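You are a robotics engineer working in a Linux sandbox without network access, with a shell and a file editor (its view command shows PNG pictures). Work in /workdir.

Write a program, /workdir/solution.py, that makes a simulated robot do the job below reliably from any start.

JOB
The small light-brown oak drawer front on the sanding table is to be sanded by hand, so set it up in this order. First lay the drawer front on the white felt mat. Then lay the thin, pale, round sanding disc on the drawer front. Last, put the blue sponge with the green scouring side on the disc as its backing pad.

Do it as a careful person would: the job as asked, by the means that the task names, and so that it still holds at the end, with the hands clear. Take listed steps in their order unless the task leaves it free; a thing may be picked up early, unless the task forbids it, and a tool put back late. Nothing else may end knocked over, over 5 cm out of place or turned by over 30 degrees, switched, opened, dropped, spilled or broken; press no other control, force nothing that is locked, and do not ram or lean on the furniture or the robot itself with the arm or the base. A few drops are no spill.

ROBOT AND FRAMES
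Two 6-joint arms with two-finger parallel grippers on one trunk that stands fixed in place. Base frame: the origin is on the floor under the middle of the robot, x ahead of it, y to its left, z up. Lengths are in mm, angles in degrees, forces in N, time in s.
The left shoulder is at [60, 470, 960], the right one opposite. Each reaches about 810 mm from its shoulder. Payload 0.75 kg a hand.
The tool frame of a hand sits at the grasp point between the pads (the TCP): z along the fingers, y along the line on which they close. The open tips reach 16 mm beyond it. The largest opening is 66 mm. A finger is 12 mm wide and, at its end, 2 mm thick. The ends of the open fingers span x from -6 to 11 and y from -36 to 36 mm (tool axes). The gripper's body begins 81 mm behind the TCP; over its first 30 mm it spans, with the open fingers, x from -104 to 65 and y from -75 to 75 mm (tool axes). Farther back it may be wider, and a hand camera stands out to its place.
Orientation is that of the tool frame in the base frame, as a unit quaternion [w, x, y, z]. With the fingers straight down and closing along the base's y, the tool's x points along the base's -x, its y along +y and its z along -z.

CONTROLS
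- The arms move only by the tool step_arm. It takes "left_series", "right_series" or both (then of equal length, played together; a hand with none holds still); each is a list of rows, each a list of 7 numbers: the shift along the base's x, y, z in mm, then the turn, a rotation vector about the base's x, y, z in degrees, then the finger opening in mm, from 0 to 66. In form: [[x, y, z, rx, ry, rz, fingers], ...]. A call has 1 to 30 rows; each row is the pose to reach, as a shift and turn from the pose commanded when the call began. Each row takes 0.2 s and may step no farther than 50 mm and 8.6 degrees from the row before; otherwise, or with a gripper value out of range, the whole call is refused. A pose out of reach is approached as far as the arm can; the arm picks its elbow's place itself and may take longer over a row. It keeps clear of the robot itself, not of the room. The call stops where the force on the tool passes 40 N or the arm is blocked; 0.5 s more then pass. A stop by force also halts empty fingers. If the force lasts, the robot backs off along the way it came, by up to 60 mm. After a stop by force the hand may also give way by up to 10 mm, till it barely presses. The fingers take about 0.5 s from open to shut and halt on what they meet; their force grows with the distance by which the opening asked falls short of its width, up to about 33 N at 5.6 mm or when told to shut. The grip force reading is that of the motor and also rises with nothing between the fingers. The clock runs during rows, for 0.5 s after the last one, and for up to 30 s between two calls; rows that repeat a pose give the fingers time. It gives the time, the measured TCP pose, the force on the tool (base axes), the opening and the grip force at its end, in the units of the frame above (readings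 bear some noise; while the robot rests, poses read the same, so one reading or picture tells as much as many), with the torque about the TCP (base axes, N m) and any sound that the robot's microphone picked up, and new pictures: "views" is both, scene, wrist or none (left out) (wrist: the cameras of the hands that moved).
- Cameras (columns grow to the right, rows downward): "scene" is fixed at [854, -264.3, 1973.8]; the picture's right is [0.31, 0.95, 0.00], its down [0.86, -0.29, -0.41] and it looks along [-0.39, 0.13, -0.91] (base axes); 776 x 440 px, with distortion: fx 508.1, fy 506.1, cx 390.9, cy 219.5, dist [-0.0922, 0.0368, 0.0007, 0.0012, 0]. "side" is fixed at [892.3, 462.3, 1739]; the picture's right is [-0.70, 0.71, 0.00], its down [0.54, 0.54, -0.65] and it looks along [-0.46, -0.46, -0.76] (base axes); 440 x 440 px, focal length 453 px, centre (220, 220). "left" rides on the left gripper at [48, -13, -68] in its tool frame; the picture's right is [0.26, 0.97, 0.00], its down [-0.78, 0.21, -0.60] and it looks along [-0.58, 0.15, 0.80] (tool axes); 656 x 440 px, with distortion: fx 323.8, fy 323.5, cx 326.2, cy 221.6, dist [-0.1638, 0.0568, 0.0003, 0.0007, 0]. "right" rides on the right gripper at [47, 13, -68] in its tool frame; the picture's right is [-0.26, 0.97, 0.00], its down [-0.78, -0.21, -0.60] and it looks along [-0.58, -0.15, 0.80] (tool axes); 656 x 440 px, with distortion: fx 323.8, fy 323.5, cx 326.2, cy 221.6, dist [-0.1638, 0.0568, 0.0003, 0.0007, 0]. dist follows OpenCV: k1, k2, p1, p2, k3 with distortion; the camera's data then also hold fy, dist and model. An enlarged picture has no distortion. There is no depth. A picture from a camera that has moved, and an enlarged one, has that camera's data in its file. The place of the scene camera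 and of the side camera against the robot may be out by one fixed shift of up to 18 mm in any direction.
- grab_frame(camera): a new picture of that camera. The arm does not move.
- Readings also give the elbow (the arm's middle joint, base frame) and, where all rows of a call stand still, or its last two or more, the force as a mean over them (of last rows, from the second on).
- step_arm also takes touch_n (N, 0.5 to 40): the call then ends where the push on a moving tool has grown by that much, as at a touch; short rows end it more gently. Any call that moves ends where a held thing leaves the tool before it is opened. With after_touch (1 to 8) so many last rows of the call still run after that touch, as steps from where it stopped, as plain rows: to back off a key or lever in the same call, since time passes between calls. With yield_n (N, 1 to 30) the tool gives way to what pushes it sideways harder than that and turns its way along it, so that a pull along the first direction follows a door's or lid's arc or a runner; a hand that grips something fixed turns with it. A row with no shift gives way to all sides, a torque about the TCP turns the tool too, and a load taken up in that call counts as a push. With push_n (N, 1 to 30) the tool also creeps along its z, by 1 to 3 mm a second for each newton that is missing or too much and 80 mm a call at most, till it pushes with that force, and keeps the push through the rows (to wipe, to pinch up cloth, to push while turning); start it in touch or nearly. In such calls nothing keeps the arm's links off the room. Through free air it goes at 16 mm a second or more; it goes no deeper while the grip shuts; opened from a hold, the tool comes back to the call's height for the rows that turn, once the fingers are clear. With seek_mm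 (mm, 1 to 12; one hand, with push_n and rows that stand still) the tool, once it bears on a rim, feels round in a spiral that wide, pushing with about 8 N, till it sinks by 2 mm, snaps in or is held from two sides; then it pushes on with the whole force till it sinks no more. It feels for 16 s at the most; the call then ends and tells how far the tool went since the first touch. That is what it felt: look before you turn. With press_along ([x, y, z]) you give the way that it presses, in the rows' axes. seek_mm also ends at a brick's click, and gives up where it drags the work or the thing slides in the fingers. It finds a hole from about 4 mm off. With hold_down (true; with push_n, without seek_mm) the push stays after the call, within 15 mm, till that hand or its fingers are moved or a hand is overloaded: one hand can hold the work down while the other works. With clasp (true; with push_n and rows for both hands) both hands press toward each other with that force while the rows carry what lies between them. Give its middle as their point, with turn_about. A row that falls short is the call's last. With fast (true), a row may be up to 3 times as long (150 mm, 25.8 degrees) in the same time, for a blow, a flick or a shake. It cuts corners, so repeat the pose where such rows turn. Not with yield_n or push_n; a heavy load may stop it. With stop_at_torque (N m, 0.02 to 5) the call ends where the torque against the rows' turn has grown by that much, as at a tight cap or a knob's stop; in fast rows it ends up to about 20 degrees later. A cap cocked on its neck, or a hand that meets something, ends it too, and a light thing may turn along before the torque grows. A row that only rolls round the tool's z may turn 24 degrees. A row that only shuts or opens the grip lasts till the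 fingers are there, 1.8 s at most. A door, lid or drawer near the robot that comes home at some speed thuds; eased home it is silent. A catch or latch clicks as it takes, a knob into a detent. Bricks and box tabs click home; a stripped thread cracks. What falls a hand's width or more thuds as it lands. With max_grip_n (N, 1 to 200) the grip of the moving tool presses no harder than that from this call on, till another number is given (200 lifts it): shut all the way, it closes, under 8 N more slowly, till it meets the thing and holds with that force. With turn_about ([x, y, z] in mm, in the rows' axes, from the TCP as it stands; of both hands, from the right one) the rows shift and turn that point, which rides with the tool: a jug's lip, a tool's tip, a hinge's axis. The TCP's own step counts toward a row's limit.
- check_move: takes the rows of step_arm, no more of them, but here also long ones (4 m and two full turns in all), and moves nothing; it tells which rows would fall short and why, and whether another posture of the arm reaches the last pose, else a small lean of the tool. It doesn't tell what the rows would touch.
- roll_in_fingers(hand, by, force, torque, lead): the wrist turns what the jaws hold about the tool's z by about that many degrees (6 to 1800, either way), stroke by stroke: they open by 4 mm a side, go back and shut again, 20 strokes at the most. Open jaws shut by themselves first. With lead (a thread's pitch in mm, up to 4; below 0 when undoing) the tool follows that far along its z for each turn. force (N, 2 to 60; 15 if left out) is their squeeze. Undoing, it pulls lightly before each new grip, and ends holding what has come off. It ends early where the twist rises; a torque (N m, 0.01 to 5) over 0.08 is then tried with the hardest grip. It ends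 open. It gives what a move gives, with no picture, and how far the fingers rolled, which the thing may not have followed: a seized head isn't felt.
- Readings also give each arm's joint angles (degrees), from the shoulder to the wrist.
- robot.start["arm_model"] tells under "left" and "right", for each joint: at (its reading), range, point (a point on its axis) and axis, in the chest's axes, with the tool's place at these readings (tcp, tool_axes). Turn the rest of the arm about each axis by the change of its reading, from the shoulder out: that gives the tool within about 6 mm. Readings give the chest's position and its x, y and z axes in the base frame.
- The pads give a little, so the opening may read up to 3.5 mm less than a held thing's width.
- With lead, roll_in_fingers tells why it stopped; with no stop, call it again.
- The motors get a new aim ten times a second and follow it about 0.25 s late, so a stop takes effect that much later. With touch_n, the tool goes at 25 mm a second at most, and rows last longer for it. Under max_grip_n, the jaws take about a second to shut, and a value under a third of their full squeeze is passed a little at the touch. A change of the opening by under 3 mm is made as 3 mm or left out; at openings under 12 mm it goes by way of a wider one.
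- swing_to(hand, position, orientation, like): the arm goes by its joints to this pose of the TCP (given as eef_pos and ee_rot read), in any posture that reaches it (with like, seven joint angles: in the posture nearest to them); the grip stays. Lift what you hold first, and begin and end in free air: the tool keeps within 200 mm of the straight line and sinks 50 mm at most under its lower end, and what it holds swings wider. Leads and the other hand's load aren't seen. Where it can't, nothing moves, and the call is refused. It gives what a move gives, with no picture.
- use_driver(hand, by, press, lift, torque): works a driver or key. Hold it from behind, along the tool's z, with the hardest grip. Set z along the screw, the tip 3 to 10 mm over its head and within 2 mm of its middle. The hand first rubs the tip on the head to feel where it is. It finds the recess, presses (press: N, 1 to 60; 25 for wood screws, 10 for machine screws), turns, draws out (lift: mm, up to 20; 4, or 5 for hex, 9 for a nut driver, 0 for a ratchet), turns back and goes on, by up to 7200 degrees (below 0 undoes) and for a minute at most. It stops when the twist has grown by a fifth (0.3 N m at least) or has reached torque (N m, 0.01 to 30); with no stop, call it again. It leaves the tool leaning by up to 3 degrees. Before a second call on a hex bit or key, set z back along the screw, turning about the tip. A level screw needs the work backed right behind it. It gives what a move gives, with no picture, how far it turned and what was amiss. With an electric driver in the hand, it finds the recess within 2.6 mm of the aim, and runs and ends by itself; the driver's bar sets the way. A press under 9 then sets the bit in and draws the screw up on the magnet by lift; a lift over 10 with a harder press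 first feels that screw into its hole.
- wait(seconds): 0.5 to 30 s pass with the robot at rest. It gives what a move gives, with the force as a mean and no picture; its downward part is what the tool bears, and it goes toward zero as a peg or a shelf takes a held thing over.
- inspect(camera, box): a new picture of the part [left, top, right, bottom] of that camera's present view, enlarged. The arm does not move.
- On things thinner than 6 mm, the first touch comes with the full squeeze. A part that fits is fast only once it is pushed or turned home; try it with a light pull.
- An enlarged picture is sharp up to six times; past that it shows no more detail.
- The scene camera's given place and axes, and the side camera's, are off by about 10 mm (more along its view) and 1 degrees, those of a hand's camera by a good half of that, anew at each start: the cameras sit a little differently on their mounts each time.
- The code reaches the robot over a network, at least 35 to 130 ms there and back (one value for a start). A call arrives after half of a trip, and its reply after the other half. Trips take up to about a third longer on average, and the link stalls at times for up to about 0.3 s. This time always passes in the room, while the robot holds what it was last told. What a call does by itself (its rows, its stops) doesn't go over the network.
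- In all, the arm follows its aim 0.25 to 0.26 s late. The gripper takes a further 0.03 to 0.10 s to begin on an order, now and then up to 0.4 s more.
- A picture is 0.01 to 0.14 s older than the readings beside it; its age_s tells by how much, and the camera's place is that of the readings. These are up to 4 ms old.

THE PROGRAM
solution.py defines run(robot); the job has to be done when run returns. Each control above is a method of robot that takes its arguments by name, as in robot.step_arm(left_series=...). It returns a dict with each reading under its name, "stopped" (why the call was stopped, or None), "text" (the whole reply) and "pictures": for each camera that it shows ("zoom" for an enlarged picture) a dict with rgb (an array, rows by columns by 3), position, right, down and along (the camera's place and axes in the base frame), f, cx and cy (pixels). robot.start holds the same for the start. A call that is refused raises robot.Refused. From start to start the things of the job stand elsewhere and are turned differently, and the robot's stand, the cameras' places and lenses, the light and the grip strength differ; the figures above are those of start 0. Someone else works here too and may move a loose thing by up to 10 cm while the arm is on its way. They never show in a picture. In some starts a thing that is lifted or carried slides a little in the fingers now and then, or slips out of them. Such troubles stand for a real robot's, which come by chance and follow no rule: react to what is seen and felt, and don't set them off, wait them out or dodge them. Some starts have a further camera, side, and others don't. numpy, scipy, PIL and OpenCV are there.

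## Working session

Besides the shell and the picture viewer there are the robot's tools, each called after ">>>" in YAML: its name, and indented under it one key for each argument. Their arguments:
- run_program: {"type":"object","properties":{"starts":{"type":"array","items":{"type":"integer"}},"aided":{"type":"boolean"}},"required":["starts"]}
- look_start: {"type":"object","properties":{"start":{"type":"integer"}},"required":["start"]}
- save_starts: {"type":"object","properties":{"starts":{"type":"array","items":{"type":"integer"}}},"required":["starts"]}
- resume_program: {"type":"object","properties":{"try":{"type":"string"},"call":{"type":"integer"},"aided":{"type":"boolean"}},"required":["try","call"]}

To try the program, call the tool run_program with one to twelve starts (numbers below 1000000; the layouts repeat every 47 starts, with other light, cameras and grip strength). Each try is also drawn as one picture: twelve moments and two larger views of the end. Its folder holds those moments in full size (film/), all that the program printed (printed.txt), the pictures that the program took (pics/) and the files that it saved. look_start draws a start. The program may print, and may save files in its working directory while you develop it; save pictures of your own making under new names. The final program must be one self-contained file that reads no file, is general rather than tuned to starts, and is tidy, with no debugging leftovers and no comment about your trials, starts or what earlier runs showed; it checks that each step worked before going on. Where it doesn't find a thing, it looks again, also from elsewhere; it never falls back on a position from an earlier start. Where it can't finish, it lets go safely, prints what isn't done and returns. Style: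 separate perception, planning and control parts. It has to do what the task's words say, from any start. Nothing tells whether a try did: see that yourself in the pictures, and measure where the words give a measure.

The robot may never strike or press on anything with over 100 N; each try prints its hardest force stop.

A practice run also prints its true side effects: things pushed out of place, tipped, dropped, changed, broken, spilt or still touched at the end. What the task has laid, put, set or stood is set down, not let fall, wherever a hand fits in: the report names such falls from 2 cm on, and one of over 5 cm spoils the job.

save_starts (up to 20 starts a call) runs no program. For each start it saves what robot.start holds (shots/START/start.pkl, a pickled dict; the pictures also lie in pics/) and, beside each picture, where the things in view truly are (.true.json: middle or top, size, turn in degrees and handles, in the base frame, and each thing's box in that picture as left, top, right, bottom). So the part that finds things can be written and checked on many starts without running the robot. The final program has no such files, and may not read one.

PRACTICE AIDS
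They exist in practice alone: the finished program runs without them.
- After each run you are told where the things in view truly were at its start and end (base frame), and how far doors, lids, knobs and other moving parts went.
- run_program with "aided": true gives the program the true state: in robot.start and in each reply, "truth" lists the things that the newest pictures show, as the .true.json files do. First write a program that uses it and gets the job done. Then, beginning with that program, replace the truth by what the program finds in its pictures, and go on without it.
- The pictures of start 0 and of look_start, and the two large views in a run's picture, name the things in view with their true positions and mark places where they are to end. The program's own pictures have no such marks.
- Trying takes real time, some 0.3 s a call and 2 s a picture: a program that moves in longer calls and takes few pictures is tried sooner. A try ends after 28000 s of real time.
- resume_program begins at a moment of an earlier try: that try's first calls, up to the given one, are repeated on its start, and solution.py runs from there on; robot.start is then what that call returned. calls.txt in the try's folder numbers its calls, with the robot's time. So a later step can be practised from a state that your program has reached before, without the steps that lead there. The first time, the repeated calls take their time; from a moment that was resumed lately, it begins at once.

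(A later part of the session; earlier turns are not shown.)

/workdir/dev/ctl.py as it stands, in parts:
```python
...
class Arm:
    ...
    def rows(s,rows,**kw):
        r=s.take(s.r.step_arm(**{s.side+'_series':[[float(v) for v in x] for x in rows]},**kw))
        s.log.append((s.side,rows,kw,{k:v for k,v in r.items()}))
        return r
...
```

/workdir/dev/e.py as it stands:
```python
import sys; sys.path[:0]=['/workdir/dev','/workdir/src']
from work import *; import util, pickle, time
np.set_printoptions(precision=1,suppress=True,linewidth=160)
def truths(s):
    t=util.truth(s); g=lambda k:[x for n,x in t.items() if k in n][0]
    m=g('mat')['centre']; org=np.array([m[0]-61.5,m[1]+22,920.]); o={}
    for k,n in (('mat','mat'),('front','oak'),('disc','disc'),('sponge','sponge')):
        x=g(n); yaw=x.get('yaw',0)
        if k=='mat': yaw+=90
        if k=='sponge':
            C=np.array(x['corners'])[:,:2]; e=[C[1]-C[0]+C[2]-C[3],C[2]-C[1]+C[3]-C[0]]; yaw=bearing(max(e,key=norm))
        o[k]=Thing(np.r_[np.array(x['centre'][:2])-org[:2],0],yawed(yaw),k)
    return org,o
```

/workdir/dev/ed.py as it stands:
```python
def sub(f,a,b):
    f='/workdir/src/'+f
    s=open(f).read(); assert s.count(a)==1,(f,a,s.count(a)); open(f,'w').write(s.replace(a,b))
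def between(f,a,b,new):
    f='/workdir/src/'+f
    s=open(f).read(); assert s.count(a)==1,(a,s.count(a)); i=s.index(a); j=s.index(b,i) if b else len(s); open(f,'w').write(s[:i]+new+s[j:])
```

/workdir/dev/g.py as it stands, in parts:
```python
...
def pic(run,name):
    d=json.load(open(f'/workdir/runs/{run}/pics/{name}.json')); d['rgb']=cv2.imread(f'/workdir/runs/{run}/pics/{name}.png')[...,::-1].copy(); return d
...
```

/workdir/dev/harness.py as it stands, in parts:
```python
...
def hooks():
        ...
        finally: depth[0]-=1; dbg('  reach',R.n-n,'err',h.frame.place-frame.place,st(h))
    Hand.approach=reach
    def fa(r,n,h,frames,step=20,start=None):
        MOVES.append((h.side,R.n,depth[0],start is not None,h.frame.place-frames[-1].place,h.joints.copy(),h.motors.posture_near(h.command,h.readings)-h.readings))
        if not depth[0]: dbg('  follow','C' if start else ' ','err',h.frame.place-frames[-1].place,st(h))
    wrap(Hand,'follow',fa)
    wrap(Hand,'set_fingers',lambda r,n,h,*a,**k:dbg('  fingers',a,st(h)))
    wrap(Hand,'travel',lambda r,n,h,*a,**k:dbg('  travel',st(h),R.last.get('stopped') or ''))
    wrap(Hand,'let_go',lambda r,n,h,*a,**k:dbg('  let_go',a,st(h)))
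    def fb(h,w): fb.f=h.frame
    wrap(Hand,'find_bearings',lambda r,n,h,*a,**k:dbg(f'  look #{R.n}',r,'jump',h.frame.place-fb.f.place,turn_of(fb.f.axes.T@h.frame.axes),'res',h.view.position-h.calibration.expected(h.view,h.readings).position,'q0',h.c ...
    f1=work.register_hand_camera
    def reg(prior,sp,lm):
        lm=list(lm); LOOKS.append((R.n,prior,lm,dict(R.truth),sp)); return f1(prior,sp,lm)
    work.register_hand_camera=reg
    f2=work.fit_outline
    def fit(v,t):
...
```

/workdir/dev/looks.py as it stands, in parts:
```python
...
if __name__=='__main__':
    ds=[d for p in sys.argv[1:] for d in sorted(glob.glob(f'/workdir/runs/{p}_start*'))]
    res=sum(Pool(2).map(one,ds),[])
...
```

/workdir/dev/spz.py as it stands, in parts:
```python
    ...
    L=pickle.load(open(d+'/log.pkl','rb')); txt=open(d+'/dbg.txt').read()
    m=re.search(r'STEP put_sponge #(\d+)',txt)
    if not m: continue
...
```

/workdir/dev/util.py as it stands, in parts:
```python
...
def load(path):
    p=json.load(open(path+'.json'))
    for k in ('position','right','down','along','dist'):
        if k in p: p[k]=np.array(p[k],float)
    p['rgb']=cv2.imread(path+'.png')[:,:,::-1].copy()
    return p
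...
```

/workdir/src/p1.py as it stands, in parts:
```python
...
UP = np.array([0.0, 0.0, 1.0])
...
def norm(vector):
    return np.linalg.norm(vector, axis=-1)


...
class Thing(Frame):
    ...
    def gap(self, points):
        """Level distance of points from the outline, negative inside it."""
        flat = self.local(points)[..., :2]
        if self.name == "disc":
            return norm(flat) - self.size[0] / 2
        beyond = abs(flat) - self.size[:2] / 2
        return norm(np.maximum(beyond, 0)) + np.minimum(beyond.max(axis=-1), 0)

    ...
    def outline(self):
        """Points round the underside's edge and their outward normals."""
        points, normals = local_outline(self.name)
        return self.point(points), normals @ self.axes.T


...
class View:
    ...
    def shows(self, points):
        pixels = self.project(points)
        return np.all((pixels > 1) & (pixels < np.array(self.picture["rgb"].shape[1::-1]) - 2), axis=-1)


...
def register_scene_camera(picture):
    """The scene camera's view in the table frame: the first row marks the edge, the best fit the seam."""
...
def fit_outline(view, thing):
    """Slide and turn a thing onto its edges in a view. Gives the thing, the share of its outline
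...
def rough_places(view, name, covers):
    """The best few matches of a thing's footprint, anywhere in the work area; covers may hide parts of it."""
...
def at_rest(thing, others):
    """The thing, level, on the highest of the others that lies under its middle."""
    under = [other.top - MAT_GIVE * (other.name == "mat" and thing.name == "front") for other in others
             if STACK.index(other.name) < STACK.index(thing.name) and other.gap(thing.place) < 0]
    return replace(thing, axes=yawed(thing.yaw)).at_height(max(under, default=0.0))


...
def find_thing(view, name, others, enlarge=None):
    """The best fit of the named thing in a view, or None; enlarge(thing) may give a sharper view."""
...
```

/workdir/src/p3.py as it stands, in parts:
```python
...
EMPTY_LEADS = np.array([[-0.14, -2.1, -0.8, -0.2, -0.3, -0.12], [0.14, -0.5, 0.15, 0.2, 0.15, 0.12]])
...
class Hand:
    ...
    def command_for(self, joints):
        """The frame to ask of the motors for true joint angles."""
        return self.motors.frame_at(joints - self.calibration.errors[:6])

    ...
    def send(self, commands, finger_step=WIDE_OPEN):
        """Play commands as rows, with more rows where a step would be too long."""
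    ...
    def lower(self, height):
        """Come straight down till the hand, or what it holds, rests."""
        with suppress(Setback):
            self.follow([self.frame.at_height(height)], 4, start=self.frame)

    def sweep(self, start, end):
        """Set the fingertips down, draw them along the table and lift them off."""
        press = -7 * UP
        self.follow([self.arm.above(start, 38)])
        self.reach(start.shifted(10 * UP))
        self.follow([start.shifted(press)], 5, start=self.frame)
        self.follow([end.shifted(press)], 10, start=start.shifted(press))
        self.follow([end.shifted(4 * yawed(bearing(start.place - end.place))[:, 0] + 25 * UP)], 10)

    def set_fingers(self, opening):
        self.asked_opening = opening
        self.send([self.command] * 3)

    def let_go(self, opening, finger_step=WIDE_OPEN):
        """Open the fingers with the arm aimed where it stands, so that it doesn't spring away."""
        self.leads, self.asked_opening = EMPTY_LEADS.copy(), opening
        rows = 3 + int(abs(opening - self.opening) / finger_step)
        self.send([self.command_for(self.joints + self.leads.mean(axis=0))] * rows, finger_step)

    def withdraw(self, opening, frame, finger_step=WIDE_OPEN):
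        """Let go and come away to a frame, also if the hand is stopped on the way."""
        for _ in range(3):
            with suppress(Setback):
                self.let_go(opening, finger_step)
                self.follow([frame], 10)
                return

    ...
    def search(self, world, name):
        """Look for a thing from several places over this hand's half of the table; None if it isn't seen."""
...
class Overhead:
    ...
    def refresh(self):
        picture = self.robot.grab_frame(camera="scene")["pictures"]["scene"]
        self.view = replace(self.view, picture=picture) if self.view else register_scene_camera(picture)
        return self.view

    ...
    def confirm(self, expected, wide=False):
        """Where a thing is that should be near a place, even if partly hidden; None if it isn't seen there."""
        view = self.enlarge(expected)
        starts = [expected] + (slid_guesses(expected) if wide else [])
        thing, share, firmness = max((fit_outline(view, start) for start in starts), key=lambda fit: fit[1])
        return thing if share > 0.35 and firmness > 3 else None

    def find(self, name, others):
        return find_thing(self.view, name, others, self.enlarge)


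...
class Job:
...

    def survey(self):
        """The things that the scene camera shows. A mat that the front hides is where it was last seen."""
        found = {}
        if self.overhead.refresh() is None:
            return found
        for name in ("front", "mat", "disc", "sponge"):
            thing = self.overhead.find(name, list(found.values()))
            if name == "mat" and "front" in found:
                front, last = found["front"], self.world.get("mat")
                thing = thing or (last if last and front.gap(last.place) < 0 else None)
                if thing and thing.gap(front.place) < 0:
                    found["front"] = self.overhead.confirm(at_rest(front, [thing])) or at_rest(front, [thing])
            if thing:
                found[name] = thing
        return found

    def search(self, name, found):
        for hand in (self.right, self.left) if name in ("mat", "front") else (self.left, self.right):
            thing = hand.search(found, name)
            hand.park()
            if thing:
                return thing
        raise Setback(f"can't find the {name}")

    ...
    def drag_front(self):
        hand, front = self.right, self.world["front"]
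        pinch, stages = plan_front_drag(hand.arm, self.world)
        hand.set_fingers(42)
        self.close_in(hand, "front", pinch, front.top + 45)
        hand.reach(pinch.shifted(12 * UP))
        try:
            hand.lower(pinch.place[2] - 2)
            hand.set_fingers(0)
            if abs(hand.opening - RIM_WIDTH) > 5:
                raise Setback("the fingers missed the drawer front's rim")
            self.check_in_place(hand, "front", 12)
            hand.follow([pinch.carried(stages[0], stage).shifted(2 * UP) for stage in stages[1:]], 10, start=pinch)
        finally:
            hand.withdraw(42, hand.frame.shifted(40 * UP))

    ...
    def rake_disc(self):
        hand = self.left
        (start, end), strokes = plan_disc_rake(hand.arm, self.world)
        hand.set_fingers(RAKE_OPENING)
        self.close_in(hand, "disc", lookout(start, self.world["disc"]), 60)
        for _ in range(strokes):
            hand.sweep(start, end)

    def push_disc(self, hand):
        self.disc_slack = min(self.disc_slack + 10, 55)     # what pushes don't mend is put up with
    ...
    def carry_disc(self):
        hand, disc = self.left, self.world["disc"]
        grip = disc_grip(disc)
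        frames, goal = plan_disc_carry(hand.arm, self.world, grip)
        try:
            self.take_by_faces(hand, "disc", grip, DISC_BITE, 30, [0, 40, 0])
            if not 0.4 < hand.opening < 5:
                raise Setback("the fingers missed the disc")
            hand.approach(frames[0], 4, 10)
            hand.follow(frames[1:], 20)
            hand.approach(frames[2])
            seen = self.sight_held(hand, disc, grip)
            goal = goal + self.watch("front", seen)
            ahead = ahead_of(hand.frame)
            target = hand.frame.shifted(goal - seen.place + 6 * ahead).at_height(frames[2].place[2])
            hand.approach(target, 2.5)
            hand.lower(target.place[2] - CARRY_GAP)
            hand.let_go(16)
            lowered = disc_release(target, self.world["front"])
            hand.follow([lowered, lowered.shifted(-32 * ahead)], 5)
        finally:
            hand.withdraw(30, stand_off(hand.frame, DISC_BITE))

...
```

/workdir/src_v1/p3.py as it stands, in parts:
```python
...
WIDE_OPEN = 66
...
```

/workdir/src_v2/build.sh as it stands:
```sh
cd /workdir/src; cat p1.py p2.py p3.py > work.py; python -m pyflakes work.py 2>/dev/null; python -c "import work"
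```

```bash
cd /workdir; sed -n '/STEP drag_front/,/PRINT/p' runs/028_start5/dbg.txt | head -14 | cut -c1-160; echo; awk '/STEP push_disc/{n++} n==1' runs/028_start6/dbg.txt | head -12 | cut -c1-160; grep -B3 "STEP push_disc" runs/028_start6/dbg.txt | grep "disc \[" | cut -c1-150; cd dev; cat > d_.py <<'E'
from e import *
for s,ns in ((5,(17,18,19,181,182,183,184,185)),(6,(168,169)),(12,(150,151,152,153,154)),(13,range(118,126))):
    L=pickle.load(open(f'/workdir/runs/028_start{s}/log.pkl','rb'))
    for n,k,kw,r in L['calls']:
        if n in ns:
            h='right' if 'right_series' in kw else 'left'; rows=np.array(kw.get(h+'_series',[[0]*7]))
            print(s,n,k,len(rows),rows[-1],r.get(h+'_opening'),r.get(h+'_grasp_force'),r.get(h+'_ft_force'),(r.get('stopped') or '')[:150],[ (t['name'][:6],t['centre']) for t in r.get('truth') or [] if ('oak' if n<30 else 'sponge') in t['name']])
E
python d_.py
```

```text
STEP drag_front #10 t7.5
  fingers (42,) #11 t9.2 r tip [  38.9 -267.6  128.6] op 42.0 gf 0.0 F [-11  -6  -5] q [24  7 81 -2 88 23]
  travel #12 t10.2 r tip [  41.4 -314.7  129.2] op 42.0 gf 0.1 F [ -9  -3 -10] q [17  7 81  0 92 20] 
  look #13 True jump [-0.2  0.3  0.1] [0.  0.2 0. ] res [0.  0.  0.1] q0 [-0.2  0.2  0.6 -0.   0.5 -0.9]
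  reach 1 err [-0.7  0.8  3.1] #14 t11.9 r tip [  91.4 -317.1   69.1] op 42.0 gf 0.1 F [-17  -3  -4] q [14 17 79  0 84 17]
  look #15 True jump [0.6 0.2 0.2] [-0.2 -0.1 -0. ] res [ 0.3 -0.2  0.1] q0 [-0.1 -0.   0.3  0.1  1.  -0.9]
  confirm #16 front [  95.4 -252.     0. ] yaw -2.9 exp [  95.3 -251.9    0. ] 0.94 39.0 true [  98.5 -252. ] z[ 0. 21.] yaw -3.0 tilt 0
  reach 1 err [-0.4  0.2 -2.8] #17 t13.3 r tip [  91.7 -317.6   25.2] op 42.0 gf 0.0 F [3 1 6] q [14 19 84  0 78 17]
  follow C err [ 0.4 -0.2  2.1] #18 t14.5 r tip [  92.  -317.9   16.1] op 42.0 gf 0.1 F [ 8  2 14] q [14 19 85  0 76 17]
  let_go (42, 66) #20 t16.6 r tip [  92.8 -317.4   17.1] op 41.7 gf 0.1 F [ 2  2 -5] q [14 19 85  0 76 17]
  follow   err [2.5 0.2 6.9] #21 t18.0 r tip [  95.1 -317.9   63.2] op 41.7 gf 0.1 F [ 0  0 -9] q [14 17 79  0 82 17]
PRINT #21 Setback: the right hand stopped in row 2 (right hand): the force on the tool passed its limit at 40 N (the readings are from after the stop)
STEP drag_front #31 t24.2
  fingers (42,) #32 t26.0 r tip [  40.5 -306.8  128.1] op 41.7 gf 0.0 F [ 0 -1  3] q [18  5 85 -1 86 18]

STEP push_disc #159 t159.3
  travel #160 t161.1 l tip [ 40.2 188.1 120.9] op 66.0 gf 0.1 F [ 18 -16   6] q [40 16 74 -6 62 12] 
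  look #161 True jump [ 0.5  0.3 -0.3] [ 0.6  0.1 -0.5] res [ 0.   0.  -0.1] q0 [-0.6 -0.1  0.3  4.   0.4 -0.4]
  reach 1 err [0.5 1.8 3. ] #162 t162.5 l tip [ 46.5 189.5  78. ] op 66.0 gf 0.0 F [ 3 -2  7] q [40 17 82 -6 52 12]
  look #163 True jump [ 0.2 -0.2 -0. ] [ 0.  -0.1 -0. ] res [-0.2 -0.3 -0.2] q0 [-0.6 -0.4  0.3  4.   0.5 -0.4]
  confirm #164 disc [ 44.6 100.4  14.7] yaw -90.0 exp [ 44.7 100.2  14.7] 1.00 28.3 true [ 44.5 100. ] z[-2. 33.] yaw 82.0 tilt 14
  fingers (0,) #165 t164.3 l tip [ 46.8 188.7  76.1] op 0.0 gf 21.4 F [ 4 -3  7] q [40 17 82 -6 52 13]
  follow   err [ 0.7  0.3 -0.1] #166 t165.3 l tip [ 46.6 188.   37.9] op 0.0 gf 20.6 F [ 3 -3  7] q [40 18 87 -7 45 14]
  reach 1 err [-0.2  0.6 -0.6] #167 t166.3 l tip [ 45.8 188.3  11.9] op 0.0 gf 21.8 F [ 2 -2  8] q [40 20 90 -7 41 14]
  follow C err [1.3 0.4 7.7] #168 t167.6 l tip [ 47.3 188.    3.2] op 0.0 gf 20.8 F [ 1 -2 18] q [40 20 91 -8 39 15]
PRINT #169 Setback: the left hand stopped in row 5 (left hand): the force on the tool passed its limit at 40 N (the readings are from after the stop)
  follow   err [ 0.9 -2.1  8.2] #170 t170.9 l tip [ 54.9 153.5 138.2] op 0.0 gf 0.1 F [ -2   1 -10] q [ 42  19  68 -10  61  13]
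    disc [44.1 28.5 26.5] yaw -90.0 true [43.5 27. ] z[21. 33.] yaw 82.0 tilt 4
5 17 step_arm 3 [ -3.8  -2.  -47.2  -0.4   1.6   0.   42. ] 42.0 0.0 [3.4, 0.6, 6.4]  [('oak dr', [543.0, -335.0, 930.0])]
5 18 step_arm 3 [ -0.3   1.7 -11.3   0.    0.   -0.1  42. ] 42.0 0.1 [8.5, 2.1, 14.3]  [('oak dr', [543.0, -335.0, 930.0])]
5 19 step_arm 3 [0. 0. 0. 0. 0. 0. 0.] 0.0 0.0 [6.1, 2.3, 4.8] stopped in row 2 (right hand): the force on the tool passed its limit at 40 N (the readings are from after the stop); the commanded pose is now the me [('oak dr', [543.0, -335.0, 930.0])]
5 181 step_arm 2 [  0.6  -1.5 -22.7  -0.    0.3  -0.2  66. ] 66.0 0.0 [3.1, 1.9, 7.7]  [('sponge', [462.0, 382.0, 936.0])]
5 182 step_arm 5 [ -0.6  -0.1 -31.6  -0.6   0.4  -0.7  66. ] 66.0 0.0 [2.6, -1.7, 7.6]  [('sponge', [462.0, 382.0, 936.0])]
5 183 step_arm 3 [ 0.  0.  0.  0.  0.  0. 12.] 13.8 6.0 [1.6, 0.5, 1.8] stopped in row 2 (left hand): the held thing left the tool; the commanded pose is now the measured one [('sponge', [463.0, 380.0, 937.0])]
5 184 wait 1 [0 0 0 0 0 0 0] 13.8 6.3 [2.8, 0.3, 2.5]  [('sponge', [463.0, 380.0, 937.0])]
5 185 step_arm 3 [ 0.8 -0.   1.2 -0.  -0.3 -0.  12. ] 13.8 6.0 [-5.0, 1.8, -1.1]  [('sponge', [463.0, 380.0, 937.0])]
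6 168 step_arm 4 [ -0.2  -1.1 -16.4  -0.1  -0.   -0.1   0. ] 0.0 20.8 [1.4, -1.6, 18.1]  [('sponge', [497.0, 373.0, 936.0])]
6 169 step_arm 13 [  -0.7 -127.6    4.5   -0.8   -0.9    0.7    0. ] 0.0 0.0 [9.0, -9.4, 4.2] stopped in row 5 (left hand): the force on the tool passed its limit at 40 N (the readings are from after the stop); the commanded pose is now the mea [('sponge', [497.0, 373.0, 936.0])]
12 150 step_arm 2 [  1.5  -2.8 -21.4  -0.1   0.2  -0.3  66. ] 65.9 0.1 [1.8, 0.4, 6.1]  [('sponge', [532.0, 494.0, 936.0])]
12 151 step_arm 5 [ -0.5  -0.6 -32.8   0.1   0.3  -0.1  66. ] 65.9 0.0 [2.0, 0.0, 5.9]  [('sponge', [532.0, 494.0, 936.0])]
12 152 step_arm 3 [ 0.  0.  0.  0.  0.  0. 12.] 12.9 6.7 [-0.2, 1.0, -0.7] stopped in row 3 (left hand): the held thing left the tool; the commanded pose is now the measured one [('sponge', [534.0, 493.0, 938.0])]
12 153 wait 1 [0 0 0 0 0 0 0] 12.9 6.5 [0.3, 1.2, -0.5]  [('sponge', [534.0, 493.0, 938.0])]
12 154 step_arm 3 [ 1.8 -0.2  3.3  0.1 -0.6 -0.1 12. ] 12.9 6.8 [-3.2, 1.4, -2.5]  [('sponge', [535.0, 494.0, 938.0])]
13 118 grab_frame 1 [0 0 0 0 0 0 0] None None None  [('sponge', [690.0, 329.0, 936.0])]
13 119 step_arm 4 [ 14.1  -0.  -79.    0.4   1.    0.3  66. ] 66.0 0.1 [3.0, -0.5, 5.2]  [('sponge', [690.0, 329.0, 936.0])]
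13 120 grab_frame 1 [0 0 0 0 0 0 0] None None None  [('sponge', [690.0, 329.0, 936.0])]
13 121 inspect 1 [0 0 0 0 0 0 0] None None None  [('sponge', [690.0, 329.0, 936.0])]
13 122 step_arm 2 [  0.7  -0.9 -21.1   0.1  -0.2   0.1  66. ] 66.0 0.1 [2.4, 0.2, 5.3]  [('sponge', [690.0, 329.0, 936.0])]
13 123 step_arm 5 [ -0.3  -0.2 -29.    0.1   0.   -0.3  66. ] 66.0 0.0 [2.5, -1.3, 5.4]  [('sponge', [690.0, 329.0, 936.0])]
13 124 step_arm 3 [ 0.  0.  0.  0.  0.  0. 12.] 15.2 10.7 [0.2, -0.5, 5.3]  [('sponge', [688.0, 330.0, 937.0])]
13 125 step_arm 2 [ 0.2 -1.  55.7 -1.  -1.7  0.  12. ] 15.2 10.8 [-0.3, -1.0, -8.1]  [('sponge', [688.0, 330.0, 963.0])]
```

```bash
cd /workdir/dev; cat > spg.py <<'E'
from e import *
import glob,re
rows=[]
for d in [d for p in sys.argv[1:] for d in sorted(glob.glob(f'/workdir/runs/{p}_start*'))]:
    txt=open(d+'/dbg.txt').read()
    if 'STEP put_sponge' not in txt: continue
    seg=txt[txt.index('STEP put_sponge'):]; seg=seg[:seg.index('let_go')] if 'let_go' in seg else seg
    m=re.search(r'fingers \(\d+,\) #(\d+) .*?tip \[([^\]]*)\] op (\S+) gf (\S+)',seg[seg.index('confirm'):])
    if not m: continue
    L=pickle.load(open(d+'/log.pkl','rb')); n=int(m.group(1)); C={c[0]:c for c in L['calls']}
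    stop=any(C[k][3].get('stopped') for k in range(n-2,n+1))
    def sp(k):
        while k>0:
            for t in C[k][3].get('truth') or []:
                if 'sponge' in t['name']: return np.array(t['centre'],float)-L['org']
            k-=1
    n0=n-(3 if stop else 1); tip=np.array(m.group(2).split(),float)
    w,*xyz=C[n][3]['left_ee_rot']; A=Rotation.from_quat([*xyz,w]).as_matrix(); lean=np.degrees(np.arccos(-A[2,2]))
    hv=re.findall(r'reach \d+ err .*? #(\d+) .*?tip \[([^\]]*)\] op (\S+) gf (\S+)',seg)
    k=int(hv[-1][0]); t2=np.array(hv[-1][1].split(),float)
    w,*xyz=C[k][3]['left_ee_rot']; A2=Rotation.from_quat([*xyz,w]).as_matrix(); more=np.degrees(np.arccos(-A2[2,2]))-lean
    r0=sp(n0)-tip; r1=sp(n)-tip; r2=sp(k)-t2
    rows.append((float(m.group(3)),f"{d[-11:]} op {m.group(3)} gf {m.group(4)} stop {int(stop)} lean {lean:.0f} more {more:3.0f} tipz {tip[2]:.0f} dist {norm(r0[:2]):.0f} {norm(r1[:2]):.0f} {norm(r2[:2]):.0f} dz {r1[2]-r0[2]:3.0f} {r2[2]-r0[2]:4.0f} end op {hv[-1][2]} gf {hv[-1][3]}"))
rows.sort()
for r in rows[:14]+rows[14::4]: print(r[1])
print(len(rows))
E
python spg.py 022 023 024 027 028
```

```text
Traceback (most recent call last):
  File "/workdir/dev/spg.py", line 8, in <module>
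    m=re.search(r'fingers \(\d+,\) #(\d+) .*?tip \[([^\]]*)\] op (\S+) gf (\S+)',seg[seg.index('confirm'):])
                                                                                     ~~~~~~~~~^^^^^^^^^^^
ValueError: substring not found
```

```bash
cd /workdir/dev; sed -i "s/seg\[seg.index('confirm'):\]/seg[seg.index('travel'):]/" spg.py; python spg.py 022 023 024 027 028
```

```text
/028_start2 op 10.5 gf 27.1 stop 1 lean 26 more   8 tipz 10 dist 31 29 50 dz   1    4 end op 10.5 gf 26.0
028_start17 op 11.3 gf 22.8 stop 1 lean 25 more  11 tipz 8 dist 38 34 33 dz   1    6 end op 11.3 gf 22.9
/028_start6 op 11.8 gf 19.5 stop 1 lean 27 more   9 tipz 8 dist 39 35 34 dz   1    5 end op 11.8 gf 19.1
/022_start5 op 12.9 gf 6.1 stop 0 lean 33 more   1 tipz 12 dist 43 43 41 dz   1    1 end op 12.9 gf 6.2
028_start12 op 12.9 gf 6.8 stop 1 lean 27 more  10 tipz 9 dist 40 43 42 dz   2   11 end op 12.9 gf 7.4
023_start24 op 13.0 gf 7.5 stop 1 lean 39 more   2 tipz 13 dist 40 41 42 dz   1   -2 end op 13.0 gf 7.7
/022_start8 op 13.2 gf 6.8 stop 1 lean 52 more  -1 tipz 14 dist 43 42 41 dz   1   -9 end op 13.0 gf 6.5
/027_start5 op 13.3 gf 8.3 stop 0 lean 22 more  11 tipz 8 dist 41 43 41 dz   1    8 end op 13.2 gf 7.9
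/027_start9 op 13.3 gf 8.0 stop 0 lean 24 more  11 tipz 8 dist 41 43 42 dz   1    7 end op 13.0 gf 7.2
/028_start3 op 13.3 gf 6.7 stop 1 lean 26 more   9 tipz 8 dist 42 43 41 dz   2   11 end op 12.9 gf 6.5
022_start12 op 13.3 gf 8.3 stop 0 lean 27 more   0 tipz 10 dist 40 41 43 dz   1    1 end op 13.3 gf 7.5
023_start23 op 13.3 gf 9.2 stop 0 lean 47 more  -2 tipz 14 dist 42 40 40 dz   1   -8 end op 13.3 gf 7.9
/027_start8 op 13.5 gf 8.9 stop 0 lean 42 more   8 tipz 12 dist 40 38 52 dz   1  -60 end op 11.5 gf 0.1
023_start26 op 13.5 gf 8.2 stop 1 lean 56 more   0 tipz 16 dist 36 37 38 dz   0   -7 end op 13.5 gf 7.6
024_start63 op 13.5 gf 9.0 stop 1 lean 59 more  -4 tipz 17 dist 37 36 38 dz   2   -5 end op 13.5 gf 8.3
/027_start4 op 13.7 gf 14.1 stop 0 lean 24 more  10 tipz 8 dist 40 36 36 dz   0    4 end op 13.7 gf 13.8
/022_start6 op 14.0 gf 9.6 stop 0 lean 47 more  -1 tipz 15 dist 38 37 39 dz   1   -5 end op 13.8 gf 9.3
024_start29 op 14.1 gf 12.2 stop 0 lean 31 more  -0 tipz 10 dist 40 37 37 dz   0   -4 end op 14.1 gf 12.7
/022_start2 op 14.2 gf 12.3 stop 0 lean 36 more  -2 tipz 11 dist 32 29 53 dz   0   -4 end op 13.8 gf 14.2
023_start15 op 14.3 gf 12.7 stop 0 lean 26 more   2 tipz 9 dist 38 36 37 dz   1   -5 end op 14.3 gf 12.4
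024_start64 op 14.4 gf 11.2 stop 0 lean 25 more   0 tipz 9 dist 39 38 45 dz   0  -14 end op 13.0 gf 6.3
028_start16 op 14.5 gf 12.2 stop 0 lean 34 more   6 tipz 9 dist 38 36 37 dz   1    8 end op 14.4 gf 11.3
/022_start7 op 14.7 gf 13.8 stop 0 lean 26 more  -1 tipz 9 dist 37 35 35 dz   0   -2 end op 14.7 gf 13.3
023_start28 op 14.8 gf 13.0 stop 0 lean 23 more  -0 tipz 8 dist 38 36 37 dz   1   -1 end op 14.4 gf 12.5
53
```

```bash
cd /workdir/dev; ls ../runs/028_start4/pics | sed -n '/07[0-9]_/p' | head -20 | tr '\n' ' '; grep -A5 "SURVEY #7" ../runs/028_start4/dbg.txt | cut -c1-150; cat g.py | head -30
```

```text
071_zoom.json 071_zoom.png 073_zoom.json 073_zoom.png SURVEY #72-79 t74.3
    None true [ 61.5 -22. ] z[-1.  7.] yaw -90.0 tilt 90
    front [  63.7 -135.6    0. ] yaw -1.5 true [  62.5 -136. ] z[ 0. 29.] yaw -1.0 tilt 3
    disc [ 77.8 198.    0. ] yaw -90.0 true [ 77.5 197. ] z[0. 2.] yaw -108.0 tilt 0
    sponge [ 98.6 389.8   0. ] yaw -55.7 true [ 98.5 388. ] z[32.] yaw None tilt None
SURVEY #79-86 t74.3
    None true [ 61.5 -22. ] z[-1.  7.] yaw -90.0 tilt 90
    front [  63.7 -135.6    0. ] yaw -1.5 true [  62.5 -136. ] z[ 0. 29.] yaw -1.0 tilt 3
    disc [ 77.7 198.    0. ] yaw -90.0 true [ 77.5 197. ] z[0. 2.] yaw -108.0 tilt 0
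    sponge [ 98.6 389.8   0. ] yaw -55.7 true [ 98.5 388. ] z[32.] yaw None tilt None
STEP search #86 t74.3
from e import *
import json
def pic(run,name):
    d=json.load(open(f'/workdir/runs/{run}/pics/{name}.json')); d['rgb']=cv2.imread(f'/workdir/runs/{run}/pics/{name}.png')[...,::-1].copy(); return d
def overlay(v,t,out='/workdir/dev/t.png',reach=4,scale=1):
    im=cv2.resize(v.picture['rgb'][...,::-1].copy(),None,fx=scale,fy=scale)
    for h in (0,t.size[2]):
        for p in v.project(t.outline()[0]+h*t.axes[:,2]): cv2.circle(im,tuple(((p+.5)*scale-.5).round().astype(int)),1,(0,0,255),-1)
    P,N,o=edge_offsets(v,t,reach)
    for p in v.project(P+N*o[:,None]): cv2.circle(im,tuple(((p+.5)*scale-.5).round().astype(int)),1,(255,255,0),-1)
    if out: cv2.imwrite(out,im)
    return im
if __name__=='__main__':
    run='012_start0'; v=register_scene_camera(pic(run,'002_scene')); z=pic(run,'006_zoom'); vz=replace(v,picture=z)
    r=rough_places(v,'sponge')[0]; t,s,f=fit_outline(v,r); print(t.place,t.yaw,s,f)
    t,s,f=fit_outline(vz,t); print(t.place,t.yaw,s,f); print(truths(0)[1]['sponge'].yaw); overlay(vz,t)
    print(util.truth(0)['sponge'])
```

```bash
cd /workdir/dev; ls ../runs/028_start4/pics | grep png | sed -n '14,30p' | tr '\n' ' '; cat > d_.py <<'E'
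from g import *
import glob,os
run='028_start4'; v=register_scene_camera(pic(run,'000_scene'))
n=sorted(glob.glob(f'/workdir/runs/{run}/pics/*scene.png'))[-1]; v=replace(v,picture=pic(run,os.path.basename(n)[:-4]))
front=find_thing(v,'front',[]); print(front.place)
for r in rough_places(v,'mat',[front]):
    t,s,f=fit_outline(v,r); print(r.place,r.yaw,t.place,t.yaw,s,f,np.mean(front.gap(t.outline()[0])>6))
m=truths(4)[1]['mat']; t,s,f=fit_outline(v,m); print('true',t.place,t.yaw,s,f,np.mean(front.gap(t.outline()[0])>6))
E
python d_.py
```

```text
018_right.png 022_scene.png 023_zoom.png 024_zoom.png 025_zoom.png 026_zoom.png 029_right.png 033_right.png 035_right.png 036_zoom.png 041_zoom.png 049_scene.png 050_zoom.png 051_zoom.png 052_zoom.png 053_zoom.png 057_right.png [  56.2 -135.8    0. ]
[326.  88.   0.] -89.99999999999999 [334.3  88.9   0. ] -89.95996068757148 0.5 21.999999999999996 1.0
[330. 448.   0.] -89.99999999999999 [334.3 456.2   0. ] -90.13225569746571 0.2727272727272727 2.0000000000000027 1.0
[62. 36.  0.] 0.0 [60.2 28.5  0. ] -0.953174879726312 0.5454545454545454 19.000000000000007 1.0
true [ 60.2 -22.    0. ] 0.15096446818459 0.5909090909090909 21.99999999999999 0.6136363636363636
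```

```bash
cd /workdir; cat > /tmp/e6.py <<'E'
from ed import *
between('p3.py','    def survey(self):','    def search(self, name, found)','''    def survey(self):
        """The things that the scene camera shows."""
        found = {}
        for name in ("front", "mat", "disc", "sponge") if self.overhead.refresh() else ():
            thing = self.overhead.find(name, list(found.values()))
            if name == "mat" and "front" in found:
                thing = thing or self.covered_mat(found["front"])
                if thing and thing.gap(found["front"].place) < 0:
                    raised = at_rest(found["front"], [thing])
                    found["front"] = self.overhead.confirm(raised) or raised
            if thing:
                found[name] = thing
        return found

    def covered_mat(self, front):
        """The mat near where it was last seen, or just there if the front now hides it."""
        last = self.world.get("mat")
        return last and (last if front.gap(last.place) < 0 else self.overhead.confirm(last, wide=True))

''')
sub('p3.py','''    def sweep(self, start, end):
        """Set the fingertips down, draw them along the table and lift them off."""
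        press = -7 * UP
''','''    def sweep(self, start, end, depth):
        """Set the fingertips down, aimed at a depth under the table's top, draw them along it and lift them off."""
        press = -depth * UP
''')
sub('p3.py','''            hand.sweep(start, end)

    def push''','''            hand.sweep(start, end, 7)

    def push''')
sub('p3.py','''        hand.sweep(start, end)
''','''        hand.sweep(start, end, 2)
''')
between('p3.py','    def let_go(','    def withdraw(','''    def ease_fingers(self, opening, finger_step=WIDE_OPEN):
        """Set the fingers with the arm aimed where it stands, so that it neither presses nor springs away."""
        self.leads, self.asked_opening = EMPTY_LEADS.copy(), opening
        rows = 3 + int(abs(opening - self.opening) / finger_step)
        self.send([self.command_for(self.joints + self.leads.mean(axis=0))] * rows, finger_step)

''')
sub('p3.py','self.let_go(opening, finger_step)','self.ease_fingers(opening, finger_step)')
sub('p3.py','hand.let_go(16)','hand.ease_fingers(16)')
sub('p3.py','''            hand.lower(pinch.place[2] - 2)
            hand.set_fingers(0)
''','''            hand.lower(pinch.place[2] - 2)
            hand.ease_fingers(0)
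''')
E
PYTHONPATH=/workdir/dev:$PYTHONPATH python /tmp/e6.py && sh src/build.sh; sed -i "s/wrap(Hand,'let_go'/wrap(Hand,'ease_fingers'/" dev/harness.py; cd dev; python looks.py 028
cat > faults.json <<'E'
{"4":[["drop","front",-110]],"18":[["drop","front",-85]],"6":[["drop","disc",150]],"19":[["drop","front",-150]],"21":[["drop","disc",190]],
"22":[["blind","mat",2]],"23":[["blind","sponge",2]],"25":[["sponge_off",0,110]],"26":[["disc_dy",105]]}
E
```

```text
('carry_disc', 'hi') 10 ok 10 margins [45.1 47.7 48.8 49.9] holes [25.  25.9 35. ] strays [3.4 4.  4.5 5.7]
('carry_disc', 'lo') 10 ok 10 margins [51.9 56.6 57.2 58.7] holes [21.  22.8 26. ] strays [0.4 0.6 0.6 1. ]
('carry_front', 'hi') 13 ok 13 margins [24.  41.9 46.8 47.1] holes [18.  20.2 26. ] strays [ 5.7  7.1  7.1 12.2]
('carry_front', 'lo') 14 ok 13 margins [34.5 41.1 41.8 43.4] holes [26.  26.6 30. ] strays [0.8 0.8 0.9 1.2]
('drag_front', 'hi') 25 ok 25 margins [40.3 53.2 53.4 53.5] holes [41.  65.2 78. ] strays [1.2 1.5 1.6 2.4]
('first', 'hi') 28 ok 28 margins [34.7 39.3 39.9 44.4] holes [41.  48.4 71.5] strays [20.8 24.4 29.1 31.1]
('push_disc', 'hi') 24 ok 24 margins [58.7 59.1 59.5 60.6] holes [57.  67.6 90.5] strays [1.1 1.2 2.  2.1]
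('put_sponge', 'hi') 24 ok 24 margins [42.2 58.9 67.9 69.4] holes [35.  58.3 79. ] strays [2.  2.2 2.4 3.2]
('rake_disc', 'hi') 20 ok 20 margins [72.2 81.3 82.5 83.9] holes [44.  47.  70.5] strays [1.7 1.7 1.9 2.6]
```

>>> run_program:
  starts: [4,18,6,19,21,22,23,25,26,31,60,20]
  aided: true

```text
start 4: the program ran to its end; ended at 192 s after 190 calls; force stops 0; side effects: none; picture: runs/029_start4/film.png
truly, at the start (base frame, mm): oak drawer front middle [522.0, -246.0, 930.0], turned -4.0 degrees; clean filter mat middle [460.0, -15.0, 924.0], turned -90.0 degrees; new P240 sanding disc middle [476.0, 204.0, 921.0], turned -108.0 degrees; sponge middle [497.0, 395.0, 936.0]; emergency stop middle [638.0, -841.0, 870.0], slid to 0.0 (shut 0.0, open 6.0); zone selector middle [620.0, -876.0, 859.0], turned to 0.0 degrees (shut 0.0, open 90.0); yellow reset button middle [600.0, -909.0, 853.0], slid to -0.0 (shut 0.0, open 4.0); vacuum selector middle [578.0, -937.0, 855.0], turned to 0.0 degrees (shut 0.0, open 60.0); red stop button middle [560.0, -968.0, 849.0], slid to -0.0 (shut 0.0, open 4.0); green start button middle [539.0, -999.0, 847.0], slid to -0.0 (shut 0.0, open 4.0)
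truly, at the end (base frame, mm): oak drawer front middle [461.0, -14.0, 936.0], turned 0.0 degrees; clean filter mat middle [460.0, -15.0, 923.0], turned -90.0 degrees; new P240 sanding disc middle [458.0, -15.0, 948.0], turned 178.0 degrees; sponge middle [458.0, -15.0, 965.0]
truly, parts that move: emergency stop slides from 0 (shut) to 6 (open) mm: 0 at the start, 0 to 0 on the way, 0 at the end; zone selector turns from 0 (shut) to 90 (open) degrees: 0 at the start, 0 to 0 on the way, 0 at the end; yellow reset button slides from 0 (shut) to 4 (open) mm: -0 at the start, -0 to -0 on the way, -0 at the end; vacuum selector turns from 0 (shut) to 60 (open) degrees: 0 at the start, 0 to 0 on the way, 0 at the end; red stop button slides from 0 (shut) to 4 (open) mm: -0 at the start, -0 to -0 on the way, -0 at the end; green start button slides from 0 (shut) to 4 (open) mm: -0 at the start, -0 to -0 on the way, -0 at the end; sander switch slides from 0 (shut) to 10 (open) mm: 0 at the start, 0 to 0 on the way, 0 at the end
Setback: the right hand has lost its hold
Done.

start 18: the program ran to its end; ended at 198 s after 208 calls; force stops 0; side effects: none; picture: runs/029_start18/film.png
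truly, at the start (base frame, mm): oak drawer front middle [529.0, -255.0, 930.0], turned 20.0 degrees; clean filter mat middle [460.0, -15.0, 924.0], turned -90.0 degrees; new P240 sanding disc middle [481.0, 239.0, 921.0], turned -99.0 degrees; sponge middle [571.0, 442.0, 936.0]; emergency stop middle [638.0, -841.0, 870.0], slid to 0.0 (shut 0.0, open 6.0); zone selector middle [620.0, -876.0, 859.0], turned to 0.0 degrees (shut 0.0, open 90.0)
truly, at the end (base frame, mm): oak drawer front middle [464.0, -20.0, 936.0], turned -2.0 degrees; clean filter mat middle [460.0, -15.0, 923.0], turned -90.0 degrees; new P240 sanding disc middle [462.0, -19.0, 947.0], turned -171.0 degrees; sponge middle [466.0, -23.0, 965.0]
truly, parts that move: emergency stop slides from 0 (shut) to 6 (open) mm: 0 at the start, 0 to 0 on the way, 0 at the end; zone selector turns from 0 (shut) to 90 (open) degrees: 0 at the start, 0 to 0 on the way, 0 at the end; sander switch slides from 0 (shut) to 10 (open) mm: 0 at the start, 0 to 0 on the way, 0 at the end
Setback: the fingers missed the drawer front's rim
Setback: the right hand has lost its hold
Done.

start 6: the program ran to its end; ended at 369 s after 476 calls; force stops 0; side effects: none; picture: runs/029_start6/film.png
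truly, at the start (base frame, mm): oak drawer front middle [575.0, -312.0, 930.0], turned -36.0 degrees; clean filter mat middle [510.0, -65.0, 924.0], turned -90.0 degrees; new P240 sanding disc middle [526.0, 206.0, 921.0], turned 108.0 degrees; sponge middle [497.0, 373.0, 936.0]
truly, at the end (base frame, mm): oak drawer front middle [511.0, -72.0, 936.0], turned 0.0 degrees; clean filter mat middle [510.0, -65.0, 923.0], turned -90.0 degrees; new P240 sanding disc middle [494.0, -50.0, 946.0], turned 80.0 degrees; sponge middle [494.0, -50.0, 963.0]
truly, parts that move: fan filter louvre turns from 0 (shut) to 80 (open) degrees: -0 at the start, -0 to -0 on the way, -0 at the end
Setback: the front isn't where it was
Setback: the left hand has lost its hold
Setback: can't find the sponge
Setback: can't find the sponge
Setback: can't find the sponge
Setback: can't find the sponge
Setback: can't find the sponge
Setback: can't find the sponge
Setback: can't find the sponge
Setback: can't find the sponge
Setback: can't find the sponge
Not done: the sponge on the disc.

start 19: the program ran to its end; ended at 211 s after 209 calls; force stops 0; side effects: none; picture: runs/029_start19/film.png
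truly, at the start (base frame, mm): oak drawer front middle [554.0, -273.0, 930.0], turned -21.0 degrees; clean filter mat middle [510.0, -15.0, 924.0], turned -90.0 degrees; new P240 sanding disc middle [542.0, 212.0, 921.0], turned -53.0 degrees; sponge middle [487.0, 545.0, 936.0]; emergency stop middle [688.0, -841.0, 870.0], slid to 0.0 (shut 0.0, open 6.0); zone selector middle [670.0, -876.0, 859.0], turned to 0.0 degrees (shut 0.0, open 90.0)
truly, at the end (base frame, mm): oak drawer front middle [512.0, -18.0, 936.0], turned -1.0 degrees; clean filter mat middle [509.0, -15.0, 923.0], turned -90.0 degrees; new P240 sanding disc middle [512.0, -17.0, 947.0], turned -120.0 degrees; sponge middle [509.0, -15.0, 965.0]
truly, parts that move: emergency stop slides from 0 (shut) to 6 (open) mm: 0 at the start, 0 to 0 on the way, 0 at the end; zone selector turns from 0 (shut) to 90 (open) degrees: 0 at the start, 0 to 0 on the way, 0 at the end; sander switch slides from 0 (shut) to 10 (open) mm: 0 at the start, 0 to 0 on the way, 0 at the end
Setback: the front isn't where it was
Setback: the right hand has lost its hold
Done.

start 21: the program ran to its end; ended at 155 s after 157 calls; force stops 0; side effects: none; picture: runs/029_start21/film.png
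truly, at the start (base frame, mm): oak drawer front middle [553.0, -326.0, 930.0], turned -143.0 degrees; clean filter mat middle [510.0, -65.0, 924.0], turned -90.0 degrees; new P240 sanding disc middle [602.0, 129.0, 921.0], turned 49.0 degrees; sponge middle [491.0, 407.0, 936.0]
truly, at the end (base frame, mm): oak drawer front middle [510.0, -62.0, 936.0], turned -180.0 degrees; clean filter mat middle [510.0, -64.0, 923.0], turned -90.0 degrees; new P240 sanding disc middle [511.0, -60.0, 947.0], turned -31.0 degrees; sponge middle [509.0, -54.0, 965.0]
truly, parts that move: fan filter louvre turns from 0 (shut) to 80 (open) degrees: -0 at the start, -0 to -0 on the way, -0 at the end; sander switch slides from 0 (shut) to 10 (open) mm: 0 at the start, 0 to 0 on the way, 0 at the end
Done.

start 22: the program ran to its end; ended at 182 s after 170 calls; force stops 0; side effects: none; picture: runs/029_start22/film.png
truly, at the start (base frame, mm): oak drawer front middle [521.0, -254.0, 930.0], turned -151.0 degrees; clean filter mat middle [460.0, -15.0, 924.0], turned -90.0 degrees; new P240 sanding disc middle [458.0, 165.0, 921.0], turned 90.0 degrees; sponge middle [437.0, 457.0, 936.0]; emergency stop middle [638.0, -841.0, 870.0], slid to 0.0 (shut 0.0, open 6.0); zone selector middle [620.0, -876.0, 859.0], turned to 0.0 degrees (shut 0.0, open 90.0); yellow reset button middle [600.0, -909.0, 853.0], slid to -0.0 (shut 0.0, open 4.0); vacuum selector middle [578.0, -937.0, 855.0], turned to 0.0 degrees (shut 0.0, open 60.0); red stop button middle [560.0, -968.0, 849.0], slid to -0.0 (shut 0.0, open 4.0)
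truly, at the end (base frame, mm): oak drawer front middle [462.0, -16.0, 936.0], turned 180.0 degrees; clean filter mat middle [460.0, -15.0, 923.0], turned -90.0 degrees; new P240 sanding disc middle [465.0, -9.0, 945.0], turned 19.0 degrees; sponge middle [463.0, -5.0, 963.0]
truly, parts that move: emergency stop slides from 0 (shut) to 6 (open) mm: 0 at the start, 0 to 0 on the way, 0 at the end; zone selector turns from 0 (shut) to 90 (open) degrees: 0 at the start, 0 to 0 on the way, 0 at the end; yellow reset button slides from 0 (shut) to 4 (open) mm: -0 at the start, -0 to -0 on the way, -0 at the end; vacuum selector turns from 0 (shut) to 60 (open) degrees: 0 at the start, 0 to 0 on the way, 0 at the end; red stop button slides from 0 (shut) to 4 (open) mm: -0 at the start, -0 to -0 on the way, -0 at the end
Setback: the front isn't where it was
Done.

start 23: the program ran to its end; ended at 164 s after 161 calls; force stops 0; side effects: none; picture: runs/029_start23/film.png
truly, at the start (base frame, mm): oak drawer front middle [499.0, -367.0, 930.0], turned 138.0 degrees; clean filter mat middle [460.0, -115.0, 924.0], turned -90.0 degrees; new P240 sanding disc middle [532.0, 118.0, 921.0], turned 0.0 degrees; sponge middle [455.0, 288.0, 936.0]
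truly, at the end (base frame, mm): oak drawer front middle [460.0, -117.0, 936.0], turned 180.0 degrees; clean filter mat middle [460.0, -115.0, 923.0], turned -90.0 degrees; new P240 sanding disc middle [462.0, -115.0, 947.0], turned -70.0 degrees; sponge middle [464.0, -115.0, 965.0]
truly, parts that move: sander switch slides from 0 (shut) to 10 (open) mm: 0 at the start, 0 to 0 on the way, 0 at the end
Done.

start 25: the program ran to its end; ended at 156 s after 159 calls; force stops 0; side effects: none; picture: runs/029_start25/film.png
truly, at the start (base frame, mm): oak drawer front middle [540.0, -247.0, 930.0], turned 0.0 degrees; clean filter mat middle [510.0, -15.0, 924.0], turned -90.0 degrees; new P240 sanding disc middle [520.0, 146.0, 921.0], turned -90.0 degrees; sponge middle [580.0, 276.0, 936.0]; emergency stop middle [688.0, -841.0, 870.0], slid to 0.0 (shut 0.0, open 6.0); zone selector middle [670.0, -876.0, 859.0], turned to 0.0 degrees (shut 0.0, open 90.0); vacuum selector middle [628.0, -937.0, 855.0], turned to 0.0 degrees (shut 0.0, open 60.0); yellow reset button middle [650.0, -909.0, 853.0], slid to -0.0 (shut 0.0, open 4.0)
truly, at the end (base frame, mm): oak drawer front middle [510.0, -12.0, 936.0], turned 0.0 degrees; clean filter mat middle [510.0, -14.0, 923.0], turned -90.0 degrees; new P240 sanding disc middle [509.0, -7.0, 947.0], turned -161.0 degrees; sponge middle [511.0, -13.0, 965.0]
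truly, parts that move: emergency stop slides from 0 (shut) to 6 (open) mm: 0 at the start, 0 to 0 on the way, 0 at the end; zone selector turns from 0 (shut) to 90 (open) degrees: 0 at the start, 0 to 0 on the way, 0 at the end; vacuum selector turns from 0 (shut) to 60 (open) degrees: 0 at the start, 0 to 0 on the way, 0 at the end; yellow reset button slides from 0 (shut) to 4 (open) mm: -0 at the start, -0 to -0 on the way, -0 at the end; fan filter louvre turns from 0 (shut) to 80 (open) degrees: -0 at the start, -0 to -0 on the way, -0 at the end; sander switch slides from 0 (shut) to 10 (open) mm: 0 at the start, 0 to 0 on the way, 0 at the end
Done.

start 26: the program ran to its end; ended at 181 s after 191 calls; force stops 0; side effects: none; picture: runs/029_start26/film.png
truly, at the start (base frame, mm): oak drawer front middle [550.0, -364.0, 930.0], turned 39.0 degrees; clean filter mat middle [510.0, -115.0, 924.0], turned -90.0 degrees; new P240 sanding disc middle [555.0, 114.0, 921.0], turned -77.0 degrees; sponge middle [502.0, 356.0, 936.0]
truly, at the end (base frame, mm): oak drawer front middle [512.0, -122.0, 936.0], turned -2.0 degrees; clean filter mat middle [510.0, -115.0, 923.0], turned -90.0 degrees; new P240 sanding disc middle [515.0, -96.0, 946.0], turned -151.0 degrees; sponge middle [514.0, -93.0, 963.0]
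truly, parts that move: fan filter louvre turns from 0 (shut) to 80 (open) degrees: -0 at the start, -0 to -0 on the way, -0 at the end
Done.

start 31: the program ran to its end; ended at 162 s after 162 calls; force stops 0; side effects: none; picture: runs/029_start31/film.png
truly, at the start (base frame, mm): oak drawer front middle [548.0, -326.0, 930.0], turned 168.0 degrees; clean filter mat middle [510.0, -65.0, 924.0], turned -90.0 degrees; new P240 sanding disc middle [579.0, 91.0, 921.0], turned -85.0 degrees; sponge middle [636.0, 392.0, 936.0]
truly, at the end (base frame, mm): oak drawer front middle [511.0, -68.0, 936.0], turned 179.0 degrees; clean filter mat middle [510.0, -64.0, 923.0], turned -90.0 degrees; new P240 sanding disc middle [515.0, -76.0, 945.0], turned -151.0 degrees; sponge middle [508.0, -66.0, 962.0]
truly, parts that move: fan filter louvre turns from 0 (shut) to 80 (open) degrees: -0 at the start, -0 to -0 on the way, -0 at the end; sander switch slides from 0 (shut) to 10 (open) mm: 0 at the start, 0 to 0 on the way, 0 at the end
Done.

start 60: the program ran to its end; ended at 137 s after 128 calls; force stops 0; side effects: none; picture: runs/029_start60/film.png
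truly, at the start (base frame, mm): oak drawer front middle [590.0, -297.0, 930.0], turned 0.0 degrees; clean filter mat middle [560.0, -65.0, 924.0], turned -90.0 degrees; new P240 sanding disc middle [619.0, 145.0, 921.0], turned -93.0 degrees; sponge middle [690.0, 329.0, 936.0]
truly, at the end (base frame, mm): oak drawer front middle [562.0, -62.0, 936.0], turned -1.0 degrees; clean filter mat middle [560.0, -64.0, 923.0], turned -90.0 degrees; new P240 sanding disc middle [565.0, -61.0, 947.0], turned -153.0 degrees; sponge middle [561.0, -59.0, 965.0]
truly, parts that move: fan filter louvre turns from 0 (shut) to 80 (open) degrees: -0 at the start, -0 to -0 on the way, -0 at the end; sander switch slides from 0 (shut) to 10 (open) mm: 0 at the start, 0 to 0 on the way, 0 at the end
Done.

start 20: the program ran to its end; ended at 148 s after 150 calls; force stops 0; side effects: none; picture: runs/029_start20/film.png
truly, at the start (base frame, mm): oak drawer front middle [557.0, -315.0, 930.0], turned -27.0 degrees; clean filter mat middle [510.0, -65.0, 924.0], turned -90.0 degrees; new P240 sanding disc middle [554.0, 138.0, 921.0], turned 76.0 degrees; sponge middle [632.0, 392.0, 936.0]
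truly, at the end (base frame, mm): oak drawer front middle [509.0, -67.0, 936.0], turned 0.0 degrees; clean filter mat middle [510.0, -65.0, 923.0], turned -90.0 degrees; new P240 sanding disc middle [508.0, -69.0, 947.0], turned 1.0 degrees; sponge middle [508.0, -65.0, 965.0]
truly, parts that move: fan filter louvre turns from 0 (shut) to 80 (open) degrees: -0 at the start, -0 to -0 on the way, -0 at the end; sander switch slides from 0 (shut) to 10 (open) mm: 0 at the start, 0 to 0 on the way, 0 at the end
Done.
```

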